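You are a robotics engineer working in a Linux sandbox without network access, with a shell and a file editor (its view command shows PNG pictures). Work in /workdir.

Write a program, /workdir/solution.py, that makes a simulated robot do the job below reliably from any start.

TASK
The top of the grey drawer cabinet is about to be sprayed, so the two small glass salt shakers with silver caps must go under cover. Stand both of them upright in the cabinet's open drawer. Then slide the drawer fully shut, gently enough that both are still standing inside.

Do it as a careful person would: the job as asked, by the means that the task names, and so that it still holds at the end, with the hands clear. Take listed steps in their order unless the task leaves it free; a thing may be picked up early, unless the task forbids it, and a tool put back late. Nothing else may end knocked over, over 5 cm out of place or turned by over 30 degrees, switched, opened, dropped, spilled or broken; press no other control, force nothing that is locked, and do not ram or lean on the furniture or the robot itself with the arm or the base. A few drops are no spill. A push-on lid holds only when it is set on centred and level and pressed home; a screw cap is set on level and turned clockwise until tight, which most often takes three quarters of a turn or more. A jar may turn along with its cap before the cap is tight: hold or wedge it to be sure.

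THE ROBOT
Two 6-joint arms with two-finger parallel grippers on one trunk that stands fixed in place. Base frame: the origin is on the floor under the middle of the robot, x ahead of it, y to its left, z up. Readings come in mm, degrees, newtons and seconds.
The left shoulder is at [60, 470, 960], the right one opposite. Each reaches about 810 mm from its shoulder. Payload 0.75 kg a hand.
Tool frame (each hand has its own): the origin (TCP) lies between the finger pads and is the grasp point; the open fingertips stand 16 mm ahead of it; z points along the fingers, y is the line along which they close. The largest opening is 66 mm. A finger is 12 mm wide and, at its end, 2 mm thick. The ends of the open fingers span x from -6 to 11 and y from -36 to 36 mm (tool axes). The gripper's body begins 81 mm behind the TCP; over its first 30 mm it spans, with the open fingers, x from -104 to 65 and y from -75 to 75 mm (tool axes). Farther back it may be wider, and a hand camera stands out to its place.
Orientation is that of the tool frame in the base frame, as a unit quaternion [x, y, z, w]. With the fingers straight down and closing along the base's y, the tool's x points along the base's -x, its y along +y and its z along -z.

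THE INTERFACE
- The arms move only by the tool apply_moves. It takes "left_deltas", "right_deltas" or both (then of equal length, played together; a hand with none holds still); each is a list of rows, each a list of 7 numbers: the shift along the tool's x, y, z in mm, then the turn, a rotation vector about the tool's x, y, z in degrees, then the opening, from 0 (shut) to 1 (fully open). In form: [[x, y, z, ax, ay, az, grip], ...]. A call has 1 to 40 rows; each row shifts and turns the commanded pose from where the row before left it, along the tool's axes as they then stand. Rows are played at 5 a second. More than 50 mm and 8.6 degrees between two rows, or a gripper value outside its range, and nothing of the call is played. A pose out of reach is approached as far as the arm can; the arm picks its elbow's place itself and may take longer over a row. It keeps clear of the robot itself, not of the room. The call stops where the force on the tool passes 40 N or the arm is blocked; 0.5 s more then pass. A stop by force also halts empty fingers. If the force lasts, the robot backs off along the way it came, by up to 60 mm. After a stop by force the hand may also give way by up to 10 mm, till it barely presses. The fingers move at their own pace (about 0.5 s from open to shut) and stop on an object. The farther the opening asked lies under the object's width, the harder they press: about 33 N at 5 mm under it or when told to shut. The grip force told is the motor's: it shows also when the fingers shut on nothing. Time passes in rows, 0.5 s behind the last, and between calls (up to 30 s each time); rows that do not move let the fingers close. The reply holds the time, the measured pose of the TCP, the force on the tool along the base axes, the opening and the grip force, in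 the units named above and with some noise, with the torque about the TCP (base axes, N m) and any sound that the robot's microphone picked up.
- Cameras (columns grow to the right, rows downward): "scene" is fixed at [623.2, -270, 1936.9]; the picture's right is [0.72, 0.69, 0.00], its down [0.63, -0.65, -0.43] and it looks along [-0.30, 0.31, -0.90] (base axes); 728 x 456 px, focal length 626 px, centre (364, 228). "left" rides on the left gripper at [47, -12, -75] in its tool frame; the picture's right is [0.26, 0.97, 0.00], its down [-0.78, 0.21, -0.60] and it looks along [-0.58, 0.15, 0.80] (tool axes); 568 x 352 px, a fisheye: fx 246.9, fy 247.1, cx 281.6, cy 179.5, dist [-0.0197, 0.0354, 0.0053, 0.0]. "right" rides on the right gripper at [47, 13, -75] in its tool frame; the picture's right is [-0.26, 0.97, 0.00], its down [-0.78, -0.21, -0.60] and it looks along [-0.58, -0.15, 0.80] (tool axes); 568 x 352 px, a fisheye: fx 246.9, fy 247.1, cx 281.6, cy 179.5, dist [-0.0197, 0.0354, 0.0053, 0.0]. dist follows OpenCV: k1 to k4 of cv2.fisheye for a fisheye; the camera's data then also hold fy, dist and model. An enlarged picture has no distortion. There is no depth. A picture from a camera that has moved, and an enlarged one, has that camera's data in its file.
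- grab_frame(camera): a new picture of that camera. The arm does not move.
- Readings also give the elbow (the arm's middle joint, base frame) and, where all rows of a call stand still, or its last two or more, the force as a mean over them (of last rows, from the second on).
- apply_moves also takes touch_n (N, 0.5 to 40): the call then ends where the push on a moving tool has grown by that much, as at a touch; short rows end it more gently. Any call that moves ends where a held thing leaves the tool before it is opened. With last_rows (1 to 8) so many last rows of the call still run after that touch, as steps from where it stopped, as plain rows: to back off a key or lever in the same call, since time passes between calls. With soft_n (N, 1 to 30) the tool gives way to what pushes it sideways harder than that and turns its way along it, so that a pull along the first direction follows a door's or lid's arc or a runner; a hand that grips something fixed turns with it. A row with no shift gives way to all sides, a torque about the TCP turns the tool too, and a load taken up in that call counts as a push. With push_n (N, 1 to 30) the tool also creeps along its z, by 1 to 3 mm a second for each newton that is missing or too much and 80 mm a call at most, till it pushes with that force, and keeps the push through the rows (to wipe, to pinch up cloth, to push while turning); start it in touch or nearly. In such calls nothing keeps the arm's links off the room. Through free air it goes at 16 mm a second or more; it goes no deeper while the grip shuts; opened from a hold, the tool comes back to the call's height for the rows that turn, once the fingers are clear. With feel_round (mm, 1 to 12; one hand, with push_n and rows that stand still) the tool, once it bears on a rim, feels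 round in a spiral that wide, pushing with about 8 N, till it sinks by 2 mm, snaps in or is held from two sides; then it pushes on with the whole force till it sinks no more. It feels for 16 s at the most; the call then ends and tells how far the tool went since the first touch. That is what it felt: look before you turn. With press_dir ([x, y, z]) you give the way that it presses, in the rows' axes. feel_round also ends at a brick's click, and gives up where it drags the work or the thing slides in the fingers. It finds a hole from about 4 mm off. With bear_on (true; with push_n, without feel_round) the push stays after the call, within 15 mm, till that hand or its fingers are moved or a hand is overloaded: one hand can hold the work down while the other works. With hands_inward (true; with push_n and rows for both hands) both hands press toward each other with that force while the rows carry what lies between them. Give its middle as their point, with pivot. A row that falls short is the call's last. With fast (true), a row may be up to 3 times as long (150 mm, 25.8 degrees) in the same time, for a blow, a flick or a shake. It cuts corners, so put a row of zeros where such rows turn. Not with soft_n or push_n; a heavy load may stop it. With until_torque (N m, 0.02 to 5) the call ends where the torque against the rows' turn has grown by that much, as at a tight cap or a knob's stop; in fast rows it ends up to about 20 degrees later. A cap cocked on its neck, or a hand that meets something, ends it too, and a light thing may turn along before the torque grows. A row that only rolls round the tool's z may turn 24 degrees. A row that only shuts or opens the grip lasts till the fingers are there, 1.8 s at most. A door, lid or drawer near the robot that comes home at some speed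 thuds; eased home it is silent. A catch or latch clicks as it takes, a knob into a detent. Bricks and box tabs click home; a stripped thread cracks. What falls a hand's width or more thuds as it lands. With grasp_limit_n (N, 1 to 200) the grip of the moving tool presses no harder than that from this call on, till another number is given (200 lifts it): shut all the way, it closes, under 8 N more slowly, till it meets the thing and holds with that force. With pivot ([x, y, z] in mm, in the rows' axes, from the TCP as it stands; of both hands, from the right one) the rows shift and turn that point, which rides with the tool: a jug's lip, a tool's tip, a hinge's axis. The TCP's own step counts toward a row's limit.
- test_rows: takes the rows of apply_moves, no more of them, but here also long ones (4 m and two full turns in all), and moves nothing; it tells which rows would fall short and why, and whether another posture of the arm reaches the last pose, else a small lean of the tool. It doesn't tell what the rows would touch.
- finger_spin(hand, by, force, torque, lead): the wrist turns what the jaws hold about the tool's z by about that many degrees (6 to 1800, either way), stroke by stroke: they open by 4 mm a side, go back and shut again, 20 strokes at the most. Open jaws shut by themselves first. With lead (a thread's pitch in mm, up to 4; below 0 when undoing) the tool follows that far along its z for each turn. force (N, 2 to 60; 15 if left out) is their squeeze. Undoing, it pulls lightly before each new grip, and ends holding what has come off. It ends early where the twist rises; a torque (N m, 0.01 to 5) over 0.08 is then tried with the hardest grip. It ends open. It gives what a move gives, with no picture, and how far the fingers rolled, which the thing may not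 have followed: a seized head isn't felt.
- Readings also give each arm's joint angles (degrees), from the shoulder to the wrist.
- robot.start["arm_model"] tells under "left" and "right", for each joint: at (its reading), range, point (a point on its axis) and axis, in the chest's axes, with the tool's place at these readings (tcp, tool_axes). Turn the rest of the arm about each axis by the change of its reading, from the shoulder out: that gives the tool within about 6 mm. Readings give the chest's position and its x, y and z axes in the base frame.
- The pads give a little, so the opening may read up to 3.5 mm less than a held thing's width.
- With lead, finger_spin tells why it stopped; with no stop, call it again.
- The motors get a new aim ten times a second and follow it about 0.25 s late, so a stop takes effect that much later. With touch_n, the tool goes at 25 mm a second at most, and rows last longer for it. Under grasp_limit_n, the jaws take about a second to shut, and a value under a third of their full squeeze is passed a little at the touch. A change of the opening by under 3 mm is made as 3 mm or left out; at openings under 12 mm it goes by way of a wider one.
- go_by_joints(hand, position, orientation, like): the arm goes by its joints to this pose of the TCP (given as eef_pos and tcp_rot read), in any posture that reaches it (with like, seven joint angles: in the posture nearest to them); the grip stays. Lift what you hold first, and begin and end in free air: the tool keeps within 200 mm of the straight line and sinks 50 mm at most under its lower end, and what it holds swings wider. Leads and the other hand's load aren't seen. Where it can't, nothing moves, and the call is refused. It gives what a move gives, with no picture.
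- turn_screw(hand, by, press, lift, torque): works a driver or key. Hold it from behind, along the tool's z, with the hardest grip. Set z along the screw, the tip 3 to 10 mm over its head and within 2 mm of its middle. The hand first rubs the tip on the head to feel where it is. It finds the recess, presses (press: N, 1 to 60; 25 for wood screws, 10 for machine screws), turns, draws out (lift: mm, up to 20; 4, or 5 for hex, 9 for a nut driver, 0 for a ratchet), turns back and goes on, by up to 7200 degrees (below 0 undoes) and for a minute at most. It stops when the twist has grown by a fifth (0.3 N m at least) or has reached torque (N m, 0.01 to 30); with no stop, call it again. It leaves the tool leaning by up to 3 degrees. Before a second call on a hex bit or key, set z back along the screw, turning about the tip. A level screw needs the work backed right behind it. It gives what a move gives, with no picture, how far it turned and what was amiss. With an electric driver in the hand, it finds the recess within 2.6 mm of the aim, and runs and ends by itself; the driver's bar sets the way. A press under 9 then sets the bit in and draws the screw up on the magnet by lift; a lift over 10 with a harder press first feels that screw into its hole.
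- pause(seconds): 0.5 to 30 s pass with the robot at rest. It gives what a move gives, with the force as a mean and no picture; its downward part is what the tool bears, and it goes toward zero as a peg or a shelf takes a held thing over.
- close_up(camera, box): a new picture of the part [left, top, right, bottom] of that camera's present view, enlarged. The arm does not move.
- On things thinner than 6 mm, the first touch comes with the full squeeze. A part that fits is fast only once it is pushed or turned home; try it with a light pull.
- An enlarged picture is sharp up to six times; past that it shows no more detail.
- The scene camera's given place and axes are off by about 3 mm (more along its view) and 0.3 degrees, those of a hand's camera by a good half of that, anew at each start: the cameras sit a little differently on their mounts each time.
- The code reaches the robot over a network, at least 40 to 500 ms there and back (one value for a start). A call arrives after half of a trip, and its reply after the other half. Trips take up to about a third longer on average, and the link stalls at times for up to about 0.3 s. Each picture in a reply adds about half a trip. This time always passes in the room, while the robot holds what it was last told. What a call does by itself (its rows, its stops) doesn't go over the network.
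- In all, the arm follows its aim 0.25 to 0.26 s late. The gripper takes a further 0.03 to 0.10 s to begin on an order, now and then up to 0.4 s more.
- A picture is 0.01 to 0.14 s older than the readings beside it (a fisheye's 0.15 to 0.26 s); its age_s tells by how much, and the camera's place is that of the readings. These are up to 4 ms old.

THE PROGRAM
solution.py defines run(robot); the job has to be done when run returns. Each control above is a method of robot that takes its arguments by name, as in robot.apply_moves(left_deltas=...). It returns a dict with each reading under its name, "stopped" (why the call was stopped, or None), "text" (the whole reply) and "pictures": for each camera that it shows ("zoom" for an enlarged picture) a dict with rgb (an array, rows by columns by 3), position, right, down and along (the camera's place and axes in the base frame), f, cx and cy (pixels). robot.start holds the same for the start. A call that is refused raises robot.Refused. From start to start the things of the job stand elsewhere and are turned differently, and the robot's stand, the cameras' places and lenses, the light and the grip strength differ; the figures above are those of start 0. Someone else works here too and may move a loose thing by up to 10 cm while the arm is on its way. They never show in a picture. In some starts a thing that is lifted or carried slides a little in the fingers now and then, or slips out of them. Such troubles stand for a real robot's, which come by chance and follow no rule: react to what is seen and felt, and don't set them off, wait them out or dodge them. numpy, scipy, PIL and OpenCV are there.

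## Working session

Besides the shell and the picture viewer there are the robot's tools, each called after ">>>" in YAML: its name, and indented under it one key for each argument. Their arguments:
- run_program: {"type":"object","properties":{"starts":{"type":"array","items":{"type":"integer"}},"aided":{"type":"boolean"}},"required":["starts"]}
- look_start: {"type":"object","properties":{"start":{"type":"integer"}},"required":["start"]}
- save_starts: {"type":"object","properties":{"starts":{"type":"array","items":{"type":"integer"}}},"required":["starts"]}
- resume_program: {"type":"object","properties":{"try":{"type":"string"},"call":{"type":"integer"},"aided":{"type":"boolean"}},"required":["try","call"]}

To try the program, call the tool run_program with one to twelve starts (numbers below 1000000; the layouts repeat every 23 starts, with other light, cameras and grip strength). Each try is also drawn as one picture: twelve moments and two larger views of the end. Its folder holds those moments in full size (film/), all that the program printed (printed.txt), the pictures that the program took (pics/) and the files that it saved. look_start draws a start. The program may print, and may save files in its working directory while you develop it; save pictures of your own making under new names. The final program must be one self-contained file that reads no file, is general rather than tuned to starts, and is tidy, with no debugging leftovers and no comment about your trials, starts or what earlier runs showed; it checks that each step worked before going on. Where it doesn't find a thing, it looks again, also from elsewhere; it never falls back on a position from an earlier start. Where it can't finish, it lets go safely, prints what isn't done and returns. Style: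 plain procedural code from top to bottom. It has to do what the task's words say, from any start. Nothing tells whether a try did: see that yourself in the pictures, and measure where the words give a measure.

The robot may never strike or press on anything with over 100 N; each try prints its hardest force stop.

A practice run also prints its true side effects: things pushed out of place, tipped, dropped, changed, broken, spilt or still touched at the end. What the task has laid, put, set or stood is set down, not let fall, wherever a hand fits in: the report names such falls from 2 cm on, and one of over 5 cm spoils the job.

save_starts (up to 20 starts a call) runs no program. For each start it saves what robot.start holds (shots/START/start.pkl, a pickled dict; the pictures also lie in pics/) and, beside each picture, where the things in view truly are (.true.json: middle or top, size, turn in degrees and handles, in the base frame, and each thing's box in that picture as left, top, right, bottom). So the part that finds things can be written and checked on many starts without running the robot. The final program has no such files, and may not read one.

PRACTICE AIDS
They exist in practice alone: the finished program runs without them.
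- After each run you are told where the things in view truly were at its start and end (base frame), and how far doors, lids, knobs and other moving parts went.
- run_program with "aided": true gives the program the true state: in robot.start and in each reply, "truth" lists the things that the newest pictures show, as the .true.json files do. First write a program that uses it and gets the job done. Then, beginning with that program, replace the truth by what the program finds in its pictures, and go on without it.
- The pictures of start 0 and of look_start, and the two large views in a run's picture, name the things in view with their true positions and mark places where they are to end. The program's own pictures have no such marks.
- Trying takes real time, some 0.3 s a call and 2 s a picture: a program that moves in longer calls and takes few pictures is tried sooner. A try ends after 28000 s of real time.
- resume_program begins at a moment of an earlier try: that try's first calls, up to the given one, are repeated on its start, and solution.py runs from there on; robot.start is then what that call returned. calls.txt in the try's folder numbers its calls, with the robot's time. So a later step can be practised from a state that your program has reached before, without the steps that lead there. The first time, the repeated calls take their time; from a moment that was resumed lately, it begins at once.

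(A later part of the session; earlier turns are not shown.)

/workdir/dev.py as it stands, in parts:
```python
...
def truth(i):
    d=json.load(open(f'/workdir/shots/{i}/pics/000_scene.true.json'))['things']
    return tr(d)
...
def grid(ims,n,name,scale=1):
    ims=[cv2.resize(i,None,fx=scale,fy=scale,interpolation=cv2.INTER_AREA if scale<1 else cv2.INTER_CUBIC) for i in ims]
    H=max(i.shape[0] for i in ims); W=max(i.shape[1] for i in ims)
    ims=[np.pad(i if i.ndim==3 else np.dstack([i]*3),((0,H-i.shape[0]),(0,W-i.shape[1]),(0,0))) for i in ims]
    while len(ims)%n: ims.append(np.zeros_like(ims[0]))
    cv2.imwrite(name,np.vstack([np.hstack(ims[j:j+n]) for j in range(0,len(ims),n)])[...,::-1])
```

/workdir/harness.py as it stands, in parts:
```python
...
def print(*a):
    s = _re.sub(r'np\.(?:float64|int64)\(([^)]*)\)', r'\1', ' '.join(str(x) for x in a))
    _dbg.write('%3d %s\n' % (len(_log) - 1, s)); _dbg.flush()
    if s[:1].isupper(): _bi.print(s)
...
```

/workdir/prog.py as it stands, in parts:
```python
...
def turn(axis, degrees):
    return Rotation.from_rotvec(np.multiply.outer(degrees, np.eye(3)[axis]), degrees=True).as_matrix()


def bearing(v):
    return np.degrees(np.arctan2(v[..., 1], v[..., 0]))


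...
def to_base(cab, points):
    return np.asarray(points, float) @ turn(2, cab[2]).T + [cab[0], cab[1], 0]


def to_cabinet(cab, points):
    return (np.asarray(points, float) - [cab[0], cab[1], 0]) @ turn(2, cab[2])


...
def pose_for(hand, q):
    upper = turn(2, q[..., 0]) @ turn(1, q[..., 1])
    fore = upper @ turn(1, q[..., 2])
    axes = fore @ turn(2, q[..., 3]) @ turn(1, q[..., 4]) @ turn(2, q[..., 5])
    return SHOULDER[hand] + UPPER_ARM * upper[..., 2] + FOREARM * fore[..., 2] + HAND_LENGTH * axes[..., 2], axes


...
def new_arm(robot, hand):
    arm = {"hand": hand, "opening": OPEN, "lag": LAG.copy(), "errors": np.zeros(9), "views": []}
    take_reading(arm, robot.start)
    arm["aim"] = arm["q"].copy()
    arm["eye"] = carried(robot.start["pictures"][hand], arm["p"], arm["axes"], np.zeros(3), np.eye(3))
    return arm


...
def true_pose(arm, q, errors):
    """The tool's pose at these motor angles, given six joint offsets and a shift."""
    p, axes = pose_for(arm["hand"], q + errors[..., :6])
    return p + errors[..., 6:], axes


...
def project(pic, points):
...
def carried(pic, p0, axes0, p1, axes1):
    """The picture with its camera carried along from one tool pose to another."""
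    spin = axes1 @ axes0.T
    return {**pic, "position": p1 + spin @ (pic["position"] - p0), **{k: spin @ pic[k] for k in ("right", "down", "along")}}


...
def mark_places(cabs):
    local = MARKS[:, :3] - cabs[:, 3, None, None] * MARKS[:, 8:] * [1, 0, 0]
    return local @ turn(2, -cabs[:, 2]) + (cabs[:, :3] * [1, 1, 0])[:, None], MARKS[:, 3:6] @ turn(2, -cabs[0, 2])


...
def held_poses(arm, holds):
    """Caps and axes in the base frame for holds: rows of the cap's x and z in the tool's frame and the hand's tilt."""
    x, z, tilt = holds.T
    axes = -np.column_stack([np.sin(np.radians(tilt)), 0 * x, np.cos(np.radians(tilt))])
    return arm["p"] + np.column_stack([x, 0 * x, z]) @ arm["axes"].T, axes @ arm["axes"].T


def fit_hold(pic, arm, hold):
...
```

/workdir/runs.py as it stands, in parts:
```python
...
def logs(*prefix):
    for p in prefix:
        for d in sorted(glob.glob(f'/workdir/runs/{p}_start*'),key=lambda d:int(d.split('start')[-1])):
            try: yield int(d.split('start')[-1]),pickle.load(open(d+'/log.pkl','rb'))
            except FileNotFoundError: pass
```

```bash
cd /workdir; cat > an.py <<'E'
import sys
from dev import *; from runs import *; from prog import *
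np.set_printoptions(suppress=True,linewidth=200,precision=1)
def shakers(r): return [(np.array(t['centre']),t['tilt']) for t in r.get('truth') or [] if t['name']=='salt shaker']
if __name__=='__main__':
  for i,L in logs(*sys.argv[1:]):
    o,R,S=truth(i%23); e=o+233*R[:,0]; cab=np.array([e[0],e[1],bearing(R[:,0]),200])
    D=[l.rstrip() for l in open(glob.glob(f'runs/{sys.argv[1]}_start{i}/dbg.txt')[0])]
    print('==',i)
    known=[s for s in S]
    for k,l in enumerate(L):
        st=l[4] or {}
        for d in D:
            if int(d[:3])==k and (d[4]!=' ' or 'stranger' in d or 'not settled' in d) and not d[4:].startswith(('cabinet','push')): print('  ',d)
        if l[0] not in('close_up','grab_frame'): continue
        for c,t in shakers(l[2]):
            if abs(c[2]-936)<3 and 'check_hold' not in l[3] and min(np.linalg.norm(c-s) for s in known)>8:
                print('  ',k,'MOVED to',to_cabinet(cab,c)[:2],'in',l[3],'hand dist',round(min(np.linalg.norm(st['arm']['p']-s) for s in known)) if 'arm' in st else '', [to_cabinet(cab,s)[:2] for s in known]); known.append(c)
            if t>12: print('  ',k,'TILTED',to_cabinet(cab,c),t,l[3])
        if 'check_hold' in l[3] and shakers(l[2]):
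            a=st['arm']; cap,ax=held_poses(a,st['hold'][None]); mid=cap[0]-23.5*ax[0]
            c,t=min(shakers(l[2]),key=lambda s:np.linalg.norm(s[0]-mid))
            err=to_cabinet(cab,c)-to_cabinet(st['cab'],mid)
            if c[2]<850 and not any('check_hold' in m[3] for m in L[k+1:k+6]) or abs(err[2])>7 or t>6: print('  ',k,'held z %.0f err'%c[2],err,'tilt',t)
    print('   end',[(to_cabinet(cab,c),t) for c,t in shakers([l for l in L if 'survey' in l[3]][-1][2])])
E
python3 an.py 011; grep -h hold runs/011_start{1,3,7}/dbg.txt | cut -c1-90 | awk 'NR%2==1'; grep -B12 -A2 thud runs/011_start4/dbg.txt
```

```text
== 1
     7 job left 40 (18, 23) [218.  73.] [-52.  35.] 40
    13 calibrated left 3 0.27 [ 0.6  0.1 -0.6 -2.  -0.3 -1.2 -5.6  4.7 -1.5]
    21   stranger
   21 MOVED to [147.  55.] in stow/approach/look_at/hand_close_up hand dist 68 [array([  21., -157.]), array([218.,  73.])]
    29 job left 35 (22, 23) [  22. -157.] [-52.  35.] 40
    36   stranger
   59 held z 842 err [-5.9 -3.3  2.5] tilt 1
    78 job left 25 (20, 16) [147.  56.] [-101.  -45.] -90
   108 held z 843 err [-3.8  3.5  2.5] tilt 2
   end [(array([-57.,  33., 800.]), 0), (array([-103.,  -39.,  800.]), 0)]
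== 2
     7 job left 30 (21, 21) [ 85. -21.] [-52.  35.] 40
    13 calibrated left 3 0.27 [ 0.5  0.5 -0.2 -0.3  1.3  1.8  0.6 -0.2  1.2]
   46 held z 840 err [-6.2 -2.6  0.4] tilt 2
    64 job left 35 (21, 9) [166. -43.] [-52. -35.] -10
   92 held z 842 err [-10.8  -4.6   2.4] tilt 1
   end [(array([-57.,  31., 800.]), 0), (array([-64., -39., 800.]), 0)]
== 3
     7 job left 45 (17, 22) [174.   4.] [-52.  35.] 30
    13 calibrated left 3 0.29 [ 0.2  0.7 -0.7  0.5 -1.6  4.2 -3.6 -0.8  0.8]
    21   stranger
   41 held z 841 err [-7.6 -2.4  0.8] tilt 1
    60 job left 15 (22, 22) [54. 46.] [-101.  -45.] -90
    67   stranger
   87 held z 840 err [-1.1  0.1 -0.6] tilt 0
   end [(array([-103.,  -45.,  800.]), 0), (array([-58.,  31., 800.]), 0)]
== 4
     7 job right 40 (16, 22) [201. -84.] [-52. -35.] -40
    13 calibrated right 3 0.28 [ 0.1 -0.3  0.2 -0.3  0.9 -2.2  1.3  1.5 -0.3]
   53 held z 840 err [-2.2  0.9 -1.2] tilt 1
    71 job right 15 (22, 23) [ 60. -89.] [-102.   45.] 90
    78   stranger
   88 held z 951 err [ -3.5  -2.8 -17.2] tilt 1
   90 held z 963 err [  1.5  -4.9 -17.1] tilt 1
   94 MOVED to [-99.  40.] in stow/add_view hand dist 214 [array([ 60., -89.]), array([201., -84.])]
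   95 held z 935 err [  0.7  -4.9 -17.7] tilt 1
   98 held z 887 err [  0.1  -4.9 -17.5] tilt 0
   100 held z 823 err [ -0.2  -5.1 -16.8] tilt 0
   129 NOTE 129 heard: thud
   end [(array([-101.,   43.,  800.]), 0), (array([-53., -34., 800.]), 0)]
== 6
     7 job left 30 (15, 21) [  86. -100.] [-52.  35.] 40
    13 calibrated left 3 0.28 [ 0.5  0.7 -0.2  1.7  0.5  1.8 -3.  -3.6  0.3]
   43 held z 840 err [-4.7 -4.6  1.5] tilt 2
    62 job left 30 (14, 15) [  59. -164.] [-91. -45.] -90
   81 held z 937 err [ -2.3   0.7 -23.9] tilt 0
   83 held z 965 err [ -0.5   0.8 -24.9] tilt 3
   88 held z 924 err [ -2.5   1.4 -25. ] tilt 2
   91 held z 879 err [ -1.6   1.4 -25.8] tilt 2
   93 held z 817 err [ -1.3   0.7 -25.1] tilt 2
    98   not settled [ 3.1 -2.7 22.6]
   125 NOTE 125 heard: thud
   end [(array([-103.,  -46.,  800.]), 0), (array([-54.,  31., 800.]), 0)]
== 7
     7 job right 25 (22, 18) [120.  69.] [-62.  35.] 40
    14 calibrated right 3 0.27 [-0.7 -0.  -0.3 -0.8  0.8 -1.4 -3.3  7.8 -1.4]
   44 held z 841 err [-8.5 -3.8  1. ] tilt 1
    61 job right 15 (22, 17) [ 94. -99.] [-91. -25.] -20
   89 held z 840 err [-4.2 -3.4 -0.3] tilt 0
   end [(array([-95.1, -27.6, 800. ]), 0), (array([-71.8,  36.8, 800. ]), 0)]
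== 8
     7 job left 30 (21, 21) [110.  54.] [-52.  35.] 40
    13 calibrated left 3 0.29 [ 1.3 -0.1 -0.2 -2.7  2.6 -0.9 10.7 -3.9 -3.5]
   44 held z 840 err [-2.8  0.1 -1.5] tilt 0
    62 job left 15 (22, 20) [ 67. -20.] [-90. -15.] 70
   73 MOVED to [104.  27.] in stow/approach/look_at/hand_close_up hand dist 70 [array([ 68., -20.]), array([112.,  54.])]
    81 job left 15 (18, 20) [102.  27.] [-90. -15.] 70
   109 held z 840 err [-2.  -0.6  1.5] tilt 1
   end [(array([-91., -18., 800.]), 0), (array([-52.,  34., 800.]), 0)]
== 9
     7 job left 40 (19, 23) [166. -41.] [-52.  35.] 40
    13 calibrated left 3 0.29 [ 0.8 -0.1  0.5 -2.2 -1.2 -2.3 -0.3 -0.3 -1.4]
   43 held z 836 err [-6.  -4.4 -4.3] tilt 2
    60 job left 15 (22, 20) [27. -8.] [-100.  -45.] -90
   94 held z 844 err [1.5 1.4 3.4] tilt 1
   end [(array([-57.,  31., 800.]), 0), (array([-95., -47., 800.]), 0)]
 45   hold 0.26 [-1.1 -0.2  2.8 -1.1] 0.26 [-1.1 -0.2  2.8 -1.1] 31.8
 50   hold 0.32 [-0.2 -0.8  2.8  0.2] 0.32 [-0.2 -0.8  2.8  0.2] 31.8
 57   hold 0.25 [-0.  -1.1  2.4  0.1] 0.25 [-0.  -1.1  2.3  0.1] 31.8
 95   hold 0.28 [ 0.5 -1.7  2.5 -1.5] 0.28 [ 0.6 -1.9  2.4 -1.5] 31.8
100   hold 0.25 [ 1.  -2.3  2.1 -1. ] 0.25 [ 1.2 -2.6  2.  -1.1] 31.2
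106   hold 0.24 [ 0.7 -1.  -1.9 -1. ] 0.24 [ 0.7 -1.  -1.9 -1. ] 31.2
 28   hold 0.27 [ 0.3 -0.1  3.4  0.2] 0.27 [ 0.3 -0.1  3.5  0.2] 30.1
 33   hold 0.24 [0.7 0.4 4.2 0.9] 0.19 [  8.4  -0.3 -14.3  -0.4] 29.9
 39   hold 0.32 [1.6 0.4 3.  1. ] 0.32 [ 1.8 -0.5  2.3  1. ] 29.9
 74   hold 0.29 [-1.2 -0.5  0.8  0.1] 0.29 [-1.2 -0.5  0.8  0.1] 31.9
 79   hold 0.3 [-2.  -0.3  1.3  0.1] 0.3 [-2.1 -0.3  1.2  0.1] 31.9
 85   hold 0.31 [ 0.7  3.9  0.5 -0.1] 0.31 [ 0.8  3.6  0.1 -0.1] 31.1
 31   hold 0.22 [ 0.9 -0.5  2.4 -0.9] 0.22 [ 1.  -0.6  2.3 -0.9] 31.7
 36   hold 0.25 [ 1.9 -2.1  1.9  0.2] 0.25 [ 1.8 -1.9  2.   0.2] 31.7
 42   hold 0.22 [ 2.6 -1.5  1.9 -0.1] 0.22 [ 2.6 -1.5  2.  -0.1] 31.7
 76   hold 0.25 [-0.7 -0.4  1.4 -0.5] 0.25 [-0.7 -0.5  1.4 -0.5] 31.2
 81   hold 0.24 [ 0.9 -0.7  1.5 -0.9] 0.24 [ 1.  -0.8  1.5 -0.8] 31.2
 87   hold 0.27 [ 1.   0.2  1.3 -0.8] 0.27 [ 1.   0.1  1.2 -0.8] 31.2
106   hand 15 [(0.52, [-1.4, -5.1, -13.9])]
107   stood at [-100.9   48.9  779.7] [369.9 -51.1 779.7]
111   scene [(0.19, [143.0, -157.0]), (0.13, [145.0, -186.0]), (0.11, [20.0, -106.0])]
112   scene [(0.13, [20.0, 34.0]), (0.13, [20.0, -81.0]), (0.13, [20.0, -34.0])]
113   scene [(0.19, [133.0, 169.0]), (0.16, [19.0, 279.0])]
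114   scene [(0.54, [-54.0, -34.0]), (0.53, [-102.0, 44.0]), (0.15, [-25.0, -73.0])]
114 push (25.0, 'right', -10, 40)
124   push -11.0 [-14.5   2.9 843.8] -9.9 6
125   push -8.5 [ -9.6   3.9 843.8] 0.5 18
126   push -6.0 [ -8.7   3.5 842.8] -10.5 7
127   push -3.5 [ -6.8   3.1 842.8] -2.0 12
128   push -1.0 [ -4.3   3.2 841.7] -6.9 6
129 NOTE 129 heard: thud
129   push 1.5 [ -1.5   4.6 841.8] 4.0 19
130   push 4.0 [ -1.5   5.  841.3] -3.6 9
```

```bash
cd /workdir; grep -hE "hold|width|down|settled|stood|grasp" runs/011_start4/dbg.txt | tail -14| cut -c1-100; echo;  grep -hE "hold|width|down|settled|stood|grasp" runs/011_start6/dbg.txt | tail -13| cut -c1-100; cat > t5.py <<'E'
from an import *
ims=[]
for i,L in logs('011'):
  if i in (4,6):
    for k,l in enumerate(L):
        if 'check_hold' in l[3] and k>70:
            im=l[2]['pictures']['zoom']['rgb'].copy(); cv2.putText(im,f'{i}/{k}',(5,45),0,1.5,(255,255,0),3); ims.append(im)
            a=l[4]['arm']; c,t=min(shakers(l[2]),key=lambda s:np.linalg.norm(s[0]-a['p']))
            print(i,k,l[2].get('t'),(c-a['p'])@a['axes'],t,c-a['p'])
    print([ (k,l[2]['t']) for k,l in enumerate(L) if 't' in l[2] and 76<k<92])
grid(ims,6,'v/a.png',.55)
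E
python3 t5.py
```

```text
 57   down 3 [0.7 2.2 3.5] [-10. -13.   3.]
 58   down 0 [ 0.4 -0.1  0.2] [-1. -1.  5.]
 59   down -3 [ 0.4 -0.5  0.2] [ -8. -13.   5.]
 64   stood at [-51.6 -35.5 764.2] [ 419.3 -135.4  764.2]
 83   at grasp [ 1.6 -0.1 -2. ]
 84   width 31.9
 85   hold 0.28 [-0.  -1.6 -0.2  1. ] 0.28 [-0.  -1.6 -0.2  1. ] 31.9
 88   hold 0.1 [3.3 1.7 3.5 1.2] 0.35 [ 7.6 15.5 -0.3  0.8] 30.4
 90   hold 0.12 [ 1.8 -0.5 -0.6  1.6] 0.3 [ 8.2 14.7 -0.5  1.2] 30.4
 95   hold 0.12 [ 1.9  0.2 -2.8  1.2] 0.3 [ 9.  15.6 -0.1  1. ] 30.4
 98   hold 0.16 [-5.   0.6 -7.5  2.2] 0.22 [-15.4  11.1  28.8   2.7] 30.4
100   hold 0.1 [ 2.  -1.3 -1.3  1.1] 0.36 [ 8.  16.2  0.1  0.7] 30.4
102   down 9 [ 0.8  4.  15.8] [ 6.  7. 15.]
107   stood at [-100.9   48.9  779.7] [369.9 -51.1 779.7]

 50   down -6 [ 1.8  1.2 -2.1] [-2.  1.  9.]
 55   stood at [-50.   36.2 761.9] [422.4 231.6 761.9]
 76   at grasp [-0.8  0.3 -0.1]
 77   width 31.0
 78   hold 0.32 [ 0.3 -0.6  1.6 -0. ] 0.32 [ 0.3 -0.6  1.6 -0. ] 31.0
 81   hold 0.12 [ 1.4 -1.1 -6.  -0.2] 0.3 [13.8 18.4 -9.2 -0.6] 29.9
 83   hold 0.09 [ 1.1  2.3 -0.5  3.2] 0.22 [ 13.6  18.1 -12.4  -0.1] 29.5
 88   hold 0.08 [ 1.5  4.9  3.5 -2.9] 0.17 [ 10.4  14.1 -32.1   0.1] 29.5
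 91   hold 0.1 [ 1.   4.2 -0.5 -2.6] 0.26 [ 14.7  18.4 -10.7  -0.7] 29.5
 93   hold 0.12 [ 1.6  1.7 -3.5  0.3] 0.28 [14.7 18.9 -3.7 -0.1] 29.5
 98   not settled [ 3.1 -2.7 22.6]
 99   down 9 [ 3.  -2.7 21.8] [ 8. -5. 30.]
104   stood at [-88.1 -47.6 785.9] [384.4 147.8 785.9]
4 85 None [ 5.9 -1.8 16.7] 0 [ -0.3  -2.2 -17.7]
4 88 None [13.1 -1.7 31.9] 1 [ -3.6  -4.2 -34.1]
4 90 None [15.4 -3.7 31.1] 1 [  3.8  -7.  -34. ]
4 95 None [15.7 -2.9 31.6] 1 [  2.9  -6.9 -34.6]
4 98 None [15.5 -2.3 31.5] 0 [  2.2  -7.  -34.4]
4 100 None [15.6 -2.  30.8] 0 [  2.   -7.2 -33.7]
[(77, 154.9), (80, 158.7), (82, 161.2), (84, 163.9), (86, 166.6), (87, 168.2), (89, 173.1), (91, 175.6)]
6 78 None [12.3  2.7 10.9] 0 [ -2.1   5.5 -15.6]
6 81 None [23.9  2.7 34.9] 0 [ -1.6   5.3 -42. ]
6 83 None [25.6 -0.3 34.8] 3 [  0.3   4.5 -43. ]
6 88 None [25.9 -1.8 34.9] 2 [ -2.    5.4 -43.1]
6 91 None [26.3 -1.  35.5] 2 [ -1.1   5.5 -43.8]
6 93 None [25.4 -0.9 35.2] 2 [ -0.6   4.7 -43.1]
[(77, 151.9), (79, 154.9), (80, 156.6), (82, 160.7), (84, 163.3), (85, 164.5), (86, 165.8), (89, 171.0)]
```

View /workdir/v/a.png

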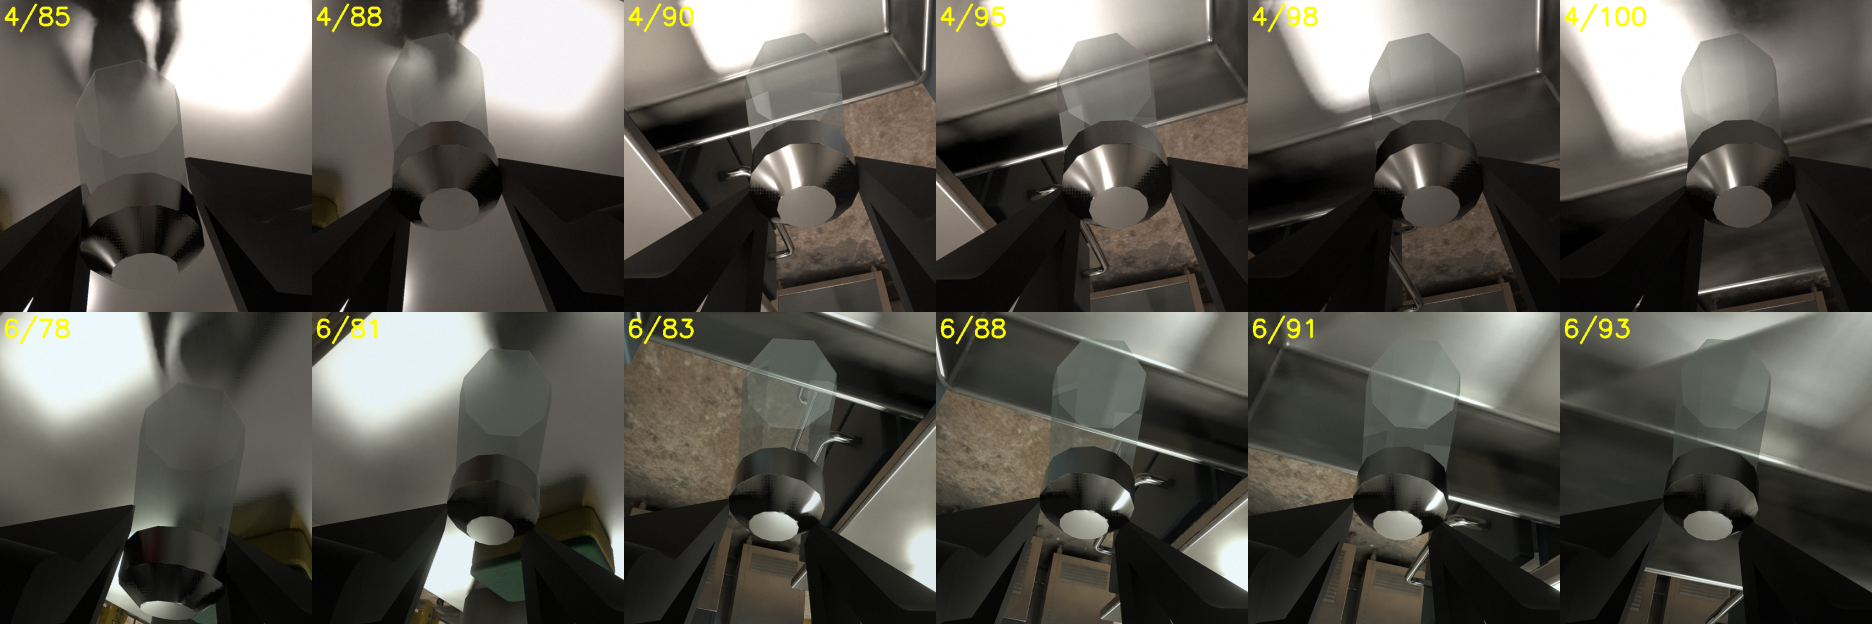

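```bash
cd /workdir; cat > t5.py <<'E'
from an import *
ims=[]
for i,L in logs('011'):
  if i in (3,7):
    V=[l for l in L if l[3].endswith('add_view')]
    fin=[l for l in L if 'check_hold' in l[3]][0][4]
    for l in V[:4:2] if i==3 else V[1:4:2]:
        a=l[4]['arm']; c=l[2]['pictures'][a['hand']]
        c=carried(c,*pose_for(a['hand'],a['q']),*true_pose(a,a['q'],fin['arm']['errors']))
        im=cv2.resize(np.clip((c['rgb']/255.)**.7*255,0,255).astype('u1'),None,fx=2,fy=2,interpolation=cv2.INTER_CUBIC)
        for uv in project(c,mark_places(fin['cab'][None])[0][0]): cv2.circle(im,tuple((uv*2+.5).round().astype(int)),1,(255,0,0),-1)
        ims.append(im[:520,100:1036])
grid(ims,2,'v/a.png',1)
E
python3 t5.py
```

```text
(no output)
```

View /workdir/v/a.png

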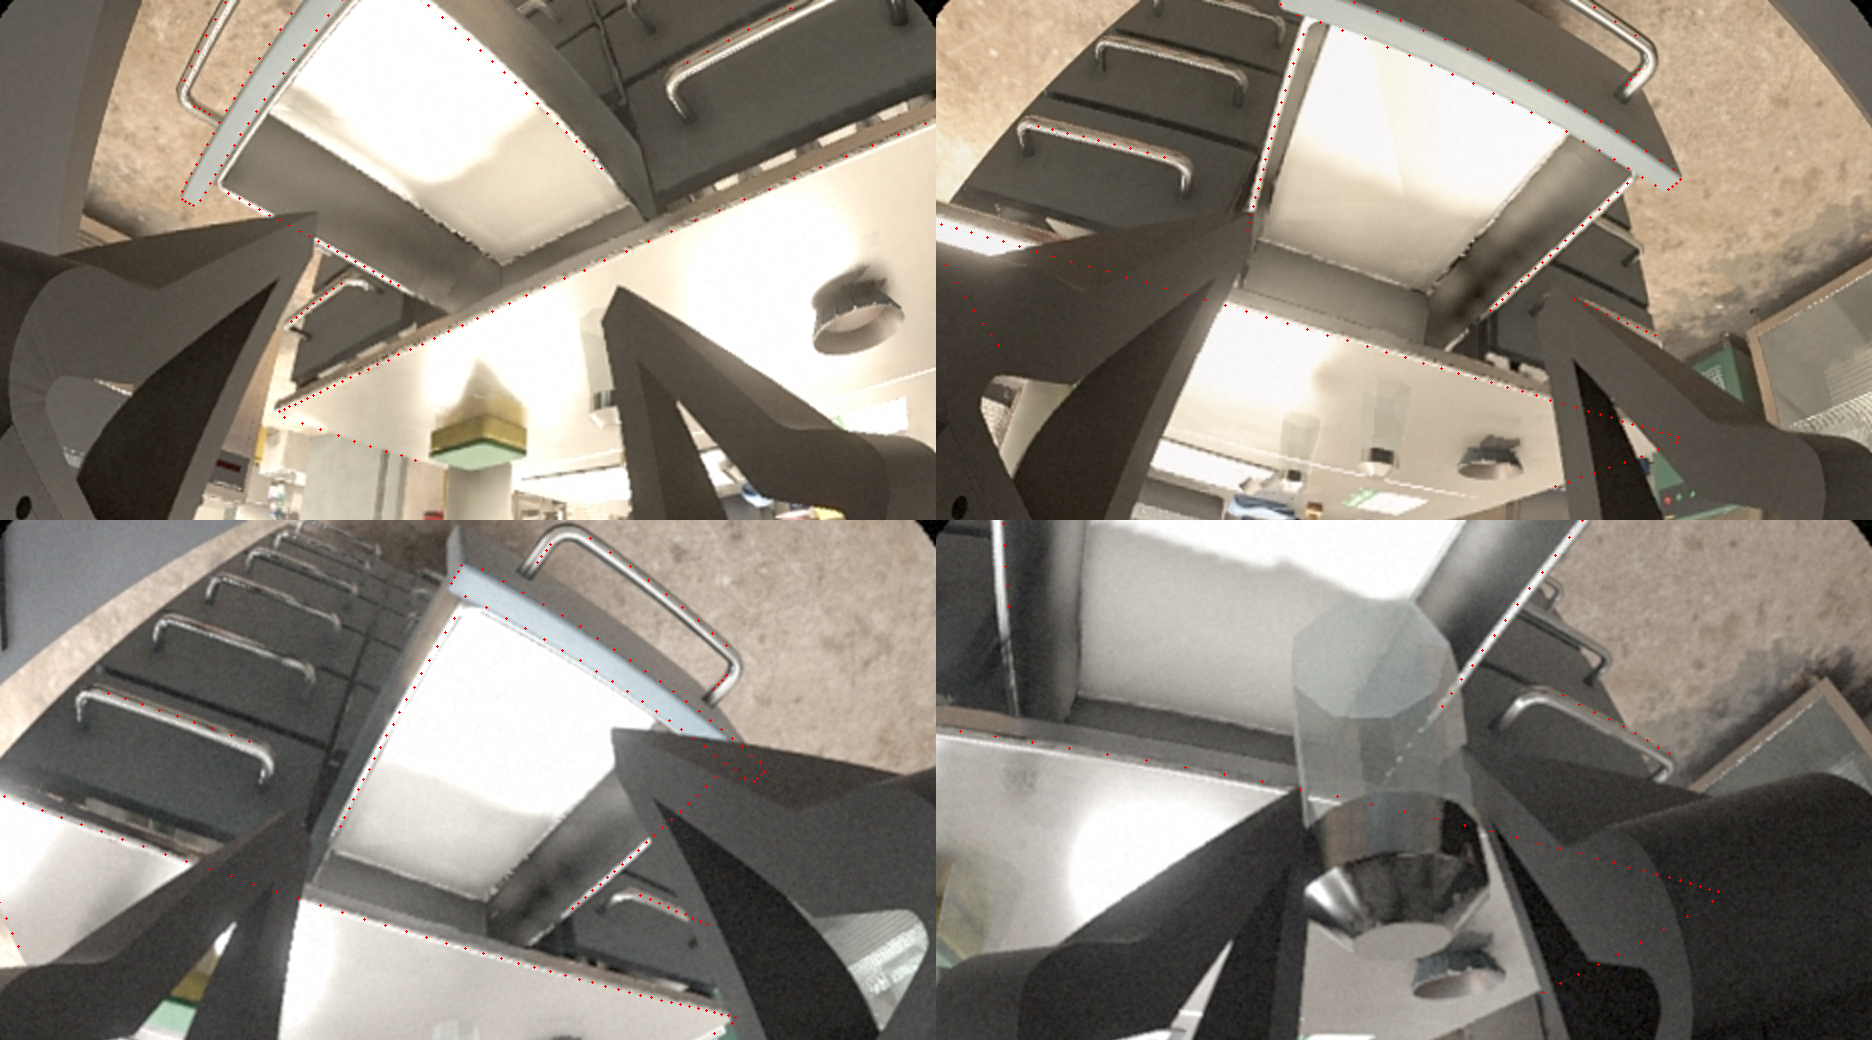

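```bash
cd /workdir; cat > t12.py <<'E'
from an import *
for i,L in logs('011'):
    o,R,S=truth(i%23); e=o+233*R[:,0]; cab=np.array([e[0],e[1],bearing(R[:,0]),200])
    n=0
    for k,l in enumerate(L):
        st=l[4] or {}
        if 'check_hold' in l[3] and shakers(l[2]):
            n+=1
            if n%6 not in (1,3,0): continue
            a=st['arm']; (s0,h0),(s1,h1)=fit_hold(carried(l[2]['pictures']['zoom'],*pose_for(a['hand'],a['q']),a['p'],a['axes']),a,st['hold'])
            h=h0 if s0>s1-.05 else h1
            cap,ax=held_poses(a,h[None,:3]); mid=cap[0]-23.5*ax[0]
            c,t=min(shakers(l[2]),key=lambda s:np.linalg.norm(s[0]-mid))
            err=to_base(st['cab'],to_cabinet(cab,c))-mid
            hd=bearing(-a['axes'][:,0]); tilt=np.degrees(np.arccos(-a['axes'][2,2]))
            print(i,k,a['hand'][0],['hover','','','pick','','','low'][n%6 and (3 if n%6==1 else 0) or (6 if n%6==0 else 0)].ljust(5),'tilt %.0f'%tilt,'err',err@turn(2,hd),'q',a['q'].round().astype(int), 'lean',t)
E
python3 t12.py
```

```text
1 45 l pick  tilt 35 err [-1.8 -3.2  0.5] q [-48  51  46   2  49   2] lean 0
1 50 l hover tilt 35 err [-4.4 -0.4  1.4] q [-54  31  70  37  83 -97] lean 0
1 59 l low   tilt 34 err [-4.7  1.2  1.3] q [ -54   41   82   40   65 -111] lean 1
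1 95 l pick  tilt 25 err [-4.5 -1.2  2.9] q [-26  52  40   2  63   1] lean 0
1 100 l hover tilt 25 err [-1.8 -2.1  2.1] q [-43  24  77 -18  63  55] lean 0
1 108 l low   tilt 25 err [-1.5 -3.8  1.1] q [-43  35  90 -26  42  68] lean 2
2 33 l pick  tilt 30 err [-1.2 -7.4  1.4] q [-31  36  70   0  43   0] lean 0
2 38 l hover tilt 30 err [-3.7  2.7  2.4] q [-48  20  74  30  83 -92] lean 2
2 46 l low   tilt 30 err [-6.3  2.   2.2] q [ -48   32   95   37   55 -111] lean 2
2 79 l pick  tilt 35 err [ -1.7 -11.    4.5] q [-29  52  44   0  47  -1] lean 0
2 84 l hover tilt 36 err [-6.4 -5.1  0.6] q [-50  15  92  29  46 -56] lean 2
2 92 l low   tilt 35 err [-6.3 -6.4  0.1] q [-50  29 104  50  27 -82] lean 1
3 28 l pick  tilt 45 err [-0.7 -3.4  3.1] q [-22  56  41 -30  48  40] lean 0
3 33 l hover tilt 45 err [-4.6 -1.2  1.4] q [-56  26  73  45  82 -97] lean 0
3 41 l low   tilt 45 err [-5.   1.7  1. ] q [ -55   41   89   53   62 -121] lean 1
3 74 l pick  tilt 15 err [-3.4 -1.8  2.2] q [-30  41  58  -1  68  -3] lean 0
3 79 l hover tilt 15 err [-1.8 -1.8  3.4] q [-44  28  68 -11  75  43] lean 1
3 87 l low   tilt 15 err [-0.4 -1.1  2. ] q [-45  37  83 -14  52  50] lean 0
4 35 r pick  tilt 40 err [-1.9  0.3 -2.4] q [25 54 42  0 43  2] lean 0
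4 40 r hover tilt 40 err [-2.4  0.4  0.1] q [ 58  39  51 -40  95  98] lean 0
4 53 r low   tilt 40 err [-2.6 -0.7 -0.7] q [ 58  49  70 -41  72 116] lean 1
4 85 r pick  tilt 15 err [-0.7 -0.6 -2.3] q [31 42 57  1 66  2] lean 0
4 90 r hover tilt 15 err [-0.9 -1.5 -0.8] q [ 50  36  58  10  75 -40] lean 1
4 100 r low   tilt 15 err [-1.5  0.2  0.9] q [ 50  43  74  12  52 -44] lean 0
6 29 l pick  tilt 30 err [ 3.9 -6.4  4.1] q [-32  51  44 -18  58  34] lean 0
6 34 l hover tilt 30 err [-5.5 -3.5  2.9] q [-47  20  73  28  83 -91] lean 0
6 43 l low   tilt 30 err [-3.8 -0.5  2.1] q [ -47   34   93   35   56 -109] lean 2
6 78 l pick  tilt 30 err [-2.1 -1.1  2.1] q [-42  53  40  -2  56   0] lean 0
6 83 l hover tilt 30 err [-3.2 -0.8 -3. ] q [-34  18  85 -30  60  66] lean 3
6 93 l low   tilt 30 err [ 1.1 -1.5 -1.4] q [-34  30 100 -41  38  83] lean 2
7 31 r pick  tilt 25 err [-2.8  7.7  0.1] q [21 35 70  2 50 -1] lean 0
7 36 r hover tilt 25 err [-5.2  3.  -0.3] q [ 50  23  79 -21  64  62] lean 1
7 44 r low   tilt 25 err [-5.5  2.6  0.1] q [ 50  34  92 -29  42  75] lean 1
7 76 r pick  tilt 15 err [-0.6  2.5 -1.1] q [ 15  10 102   2  52  -1] lean 0
7 81 r hover tilt 16 err [ 0.6 -4.7 -1.3] q [ 51  26  73 -14  87 118] lean 1
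7 89 r low   tilt 15 err [-1.3 -4.6 -0.7] q [ 51  35  87 -14  65 124] lean 0
8 31 l pick  tilt 30 err [-1.9 -5.3 -0.1] q [-24  34  71   2  42   2] lean 0
8 36 l hover tilt 30 err [-2.3  0.2  0.1] q [-49  21  74  33  82 -89] lean 0
8 44 l low   tilt 30 err [-5.6  1.9  2.7] q [ -48   33   95   39   54 -107] lean 0
8 95 l pick  tilt 15 err [-4.4 -3.4  3. ] q [-27  44  52   3  67   1] lean 0
8 100 l hover tilt 15 err [-2.3  4.5  2.8] q [ -50   28   68   16   88 -118] lean 1
8 109 l low   tilt 15 err [-2.5  1.7  2. ] q [ -50   37   83   17   65 -123] lean 1
9 30 l pick  tilt 40 err [-1.5 -1.9 -0. ] q [-26  53  44 -12  47  25] lean 1
9 35 l hover tilt 39 err [-3.3 -1.8  1. ] q [-51  22  74  42  86 -93] lean 1
9 43 l low   tilt 40 err [-2.5  0.5  0.6] q [ -51   37   92   49   62 -114] lean 2
9 80 l pick  tilt 14 err [-2.7  1.3  0.2] q [-33  37  64   2  66   3] lean 0
9 85 l hover tilt 14 err [-3.   0.9  2.9] q [-41  22  77  -9  72  56] lean 1
9 94 l low   tilt 15 err [-1.8  1.4  5.2] q [-41  32  92 -13  48  62] lean 1
```

```bash
cd /workdir; ls; cat build.sh; cat src/0_head.py src/1_motion.py
```

```text
aided.py
an.py
build.sh
cabfit.py
collect.py
dev.py
harness.py
kin.py
motion.py
pics
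plan_test.py
prog.py
runs
runs.py
shots
solution.py
src
start0
t1.py
t10.py
t11.py
t12.py
t2.py
t3.py
t4.py
t5.py
t6.py
t7.py
t8.py
t9.py
tri.py
v
vision.py
#!/bin/sh
cd /workdir; cat src/[0-9]*.py > prog.py
if [ "$1" = final ]; then cp prog.py solution.py; else cat prog.py harness.py > solution.py; fi
"""Stand two salt shakers in the cabinet's open drawer, then ease the drawer shut.

Units are mm and degrees. The cabinet's frame has its origin on the floor under the middle of the
top's front edge, with a pointing into the cabinet and b to the left. A hand's pose is given by a
heading and by a tilt of the fingers forward from straight down.
"""
import cv2
import numpy as np
from scipy.spatial.transform import Rotation

UP = np.array([0.0, 0.0, 1.0])
SHOULDER = {"left": np.array([60.0, 470.0, 960.0]), "right": np.array([60.0, -470.0, 960.0])}
UPPER_ARM, FOREARM, HAND_LENGTH = 305.9, 300.0, 200.0
LAG = np.array([[-0.25, -0.35, -0.5, 0.2, 0.3, -0.17], [0.05, 1.7, 0.3, 0.35, 0.7, 0.0]])
ERROR_SPREAD = np.array([1.0, 1.0, 1.0, 2.2, 1.8, 1.8, 5.0, 5.0, 2.0])

TOP_Z, PLATE_Z, RIM_Z, HANDLE_Z, FLOOR_Z = 900.0, 864.0, 850.0, 820.0, 764.0
TOP_DEPTH, TOP_HALF_WIDTH, PLATE_FACE = 322.0, 342.0, 2.5
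SHAKER_HEIGHT, CAP_HEIGHT, GRIP_HEIGHT = 73.0, 60.0, 55.0
OPEN, RELEASE = 66.0, 48.0
STEP_UP, THIN_BAR, BLUE_EDGE = 0, 1, 2


# Geometry

def unit(v):
    return v / (np.linalg.norm(v, axis=-1, keepdims=True) + 1e-9)


def turn(axis, degrees):
    return Rotation.from_rotvec(np.multiply.outer(degrees, np.eye(3)[axis]), degrees=True).as_matrix()


def bearing(v):
    return np.degrees(np.arctan2(v[..., 1], v[..., 0]))


def tool_axes(heading, tilt):
    return turn(2, heading) @ turn(1, 180 - tilt)


def lattice(xs, ys, zs, step):
    ticks = [np.linspace(lo, hi, int(np.ceil((hi - lo) / step)) + 1) for lo, hi in (xs, ys, zs)]
    return np.stack(np.meshgrid(*ticks, indexing="ij"), -1).reshape(-1, 3)


def to_base(cab, points):
    return np.asarray(points, float) @ turn(2, cab[2]).T + [cab[0], cab[1], 0]


def to_cabinet(cab, points):
    return (np.asarray(points, float) - [cab[0], cab[1], 0]) @ turn(2, cab[2])


def joints_for(hand, p, axes):
    wrist = p - HAND_LENGTH * axes[..., 2] - SHOULDER[hand]
    d = np.linalg.norm(wrist, axis=-1)
    inner = np.arccos(np.clip((UPPER_ARM**2 + d * d - FOREARM**2) / (2 * UPPER_ARM * d), -1, 1))
    elbow = np.degrees(np.arccos(np.clip((d * d - UPPER_ARM**2 - FOREARM**2) / (2 * UPPER_ARM * FOREARM), -1, 1)))
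    shoulder = np.degrees(np.arccos(wrist[..., 2] / d) - inner)
    m = turn(1, -shoulder - elbow) @ turn(2, -bearing(wrist)) @ axes
    pitch = np.degrees(np.arccos(np.clip(m[..., 2, 2], -1, 1)))
    return np.stack([bearing(wrist), shoulder, elbow, bearing(m[..., 2]), pitch, bearing(m[..., 2, :] * [-1, 1, 0])], -1)


def pose_for(hand, q):
    upper = turn(2, q[..., 0]) @ turn(1, q[..., 1])
    fore = upper @ turn(1, q[..., 2])
    axes = fore @ turn(2, q[..., 3]) @ turn(1, q[..., 4]) @ turn(2, q[..., 5])
    return SHOULDER[hand] + UPPER_ARM * upper[..., 2] + FOREARM * fore[..., 2] + HAND_LENGTH * axes[..., 2], axes


def ease(hand, p, axes):
    """How far a pose is from the stretched arm, the straight wrist and the joints' ends, weighed like a gap in mm."""
    _, _, elbow, twist, pitch, roll = np.moveaxis(joints_for(hand, p, axes), -1, 0)
    return 0.6 * np.min([2 * (elbow - 24), 145 - elbow, pitch - 10, 122 - pitch, 130 - abs(twist), 165 - abs(roll)], 0)


# Moving an arm

def new_arm(robot, hand):
    arm = {"hand": hand, "opening": OPEN, "lag": LAG.copy(), "errors": np.zeros(9), "views": []}
    take_reading(arm, robot.start)
    arm["aim"] = arm["q"].copy()
    arm["eye"] = carried(robot.start["pictures"][hand], arm["p"], arm["axes"], np.zeros(3), np.eye(3))
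    return arm


def take_reading(arm, reply):
    hand = arm["hand"]
    arm["q"] = joints_for(hand, np.array(reply[hand + "_eef_pos"]), Rotation.from_quat(reply[hand + "_tcp_rot"]).as_matrix())
    arm["p"], arm["axes"] = true_pose(arm, arm["q"], arm["errors"])
    arm["width"] = reply[hand + "_grip_width"]
    arm["force"] = np.array(reply[hand + "_contact_force"], float)


def true_pose(arm, q, errors):
    """The tool's pose at these motor angles, given six joint offsets and a shift."""
    p, axes = pose_for(arm["hand"], q + errors[..., :6])
    return p + errors[..., 6:], axes


def motor_angles(arm, p, axes):
    return joints_for(arm["hand"], p - arm["errors"][6:], axes) - arm["errors"][:6]


def play(robot, arm, path, rest=1, pressing=False):
    """Run a path of motor angles, leading each joint by its frictional lag. True if nothing stopped it."""
    p, axes = pose_for(arm["hand"], arm["aim"])
    aim, before, sense, rows = arm["aim"], arm["q"], np.zeros(6), []
    grip = arm["opening"] / OPEN
    for q in path:
        moving = np.abs(q - before) > 0.06
        sense = np.where(moving, np.sign(q - before), sense)
        aim = np.where(moving, q - np.where(sense > 0, *arm["lag"]), aim)
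        before = np.where(moving, q, before)
        p1, axes1 = pose_for(arm["hand"], aim)
        spin = Rotation.from_matrix(axes.T @ axes1).as_rotvec(degrees=True)
        n = int(max(np.linalg.norm(p1 - p) / 48, np.linalg.norm(spin) / 8.3)) + 1
        for _ in range(n):
            rows.append([*(axes.T @ (p1 - p) / n), *(spin / n), grip])
            axes = axes @ Rotation.from_rotvec(spin / n, degrees=True).as_matrix()
        p, axes = p1, axes1
    rows += [[0, 0, 0, 0, 0, 0, grip]] * rest
    for i in range(0, len(rows), 40):
        reply = robot.apply_moves(**{arm["hand"] + "_deltas": np.array(rows[i:i + 40], float).tolist()})
        if reply["stopped"]:
            break
    take_reading(arm, reply)
    arm["aim"] = arm["q"].copy() if reply["stopped"] else aim
    if not reply["stopped"] and not pressing:
        arm["lag"] = np.where([sense > 0, sense < 0], np.clip(arm["q"] - aim, LAG - 1.5, LAG + 1.5), arm["lag"])
    return not reply["stopped"]


def move(robot, arm, p, axes, step=20, pressing=False):
    """Take the tool along a straight line, by so many mm a row."""
    spin = Rotation.from_matrix(arm["axes"].T @ axes).as_rotvec(degrees=True)
    n = int(max(np.linalg.norm(p - arm["p"]), 4 * np.linalg.norm(spin)) / step) + 1
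    t = np.arange(1, n + 1)[:, None] / n
    turned = arm["axes"] @ Rotation.from_rotvec(t * spin, degrees=True).as_matrix()
    return play(robot, arm, motor_angles(arm, arm["p"] + t * (p - arm["p"]), turned), pressing=pressing)


def settle(robot, arm, p, axes, within, step=20):
    for _ in range(5):
        if not move(robot, arm, p, axes, step):
            return False
        if np.linalg.norm(arm["p"] - p) < within:
            break
    return np.linalg.norm(arm["p"] - p) < within + 5


def swing(robot, arm, *postures):
    path, q = [], arm["q"]
    for goal in postures:
        n = int(np.abs(goal - q).max() / 4.5) + 1
        path += [q + (goal - q) * t for t in np.arange(1, n + 1) / n]
        q = goal
    return play(robot, arm, path)


def tucked(arm, heading):
    return joints_for(arm["hand"], SHOULDER[arm["hand"]] + turn(2, heading) @ [190, 0, 170], tool_axes(heading, 10))


def park(robot, arm, heading=0):
    return swing(robot, arm, tucked(arm, arm["q"][0]), tucked(arm, heading))


def reach_out(robot, arm, p, axes):
    """Turn the drawn-in arm toward a pose in free air and only then stretch it."""
    q = motor_angles(arm, p, axes)
    return swing(robot, arm, tucked(arm, arm["q"][0]), tucked(arm, q[0]), q)


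def set_opening(robot, arm, opening):
    arm["opening"] = opening
    play(robot, arm, [], rest=4)
```

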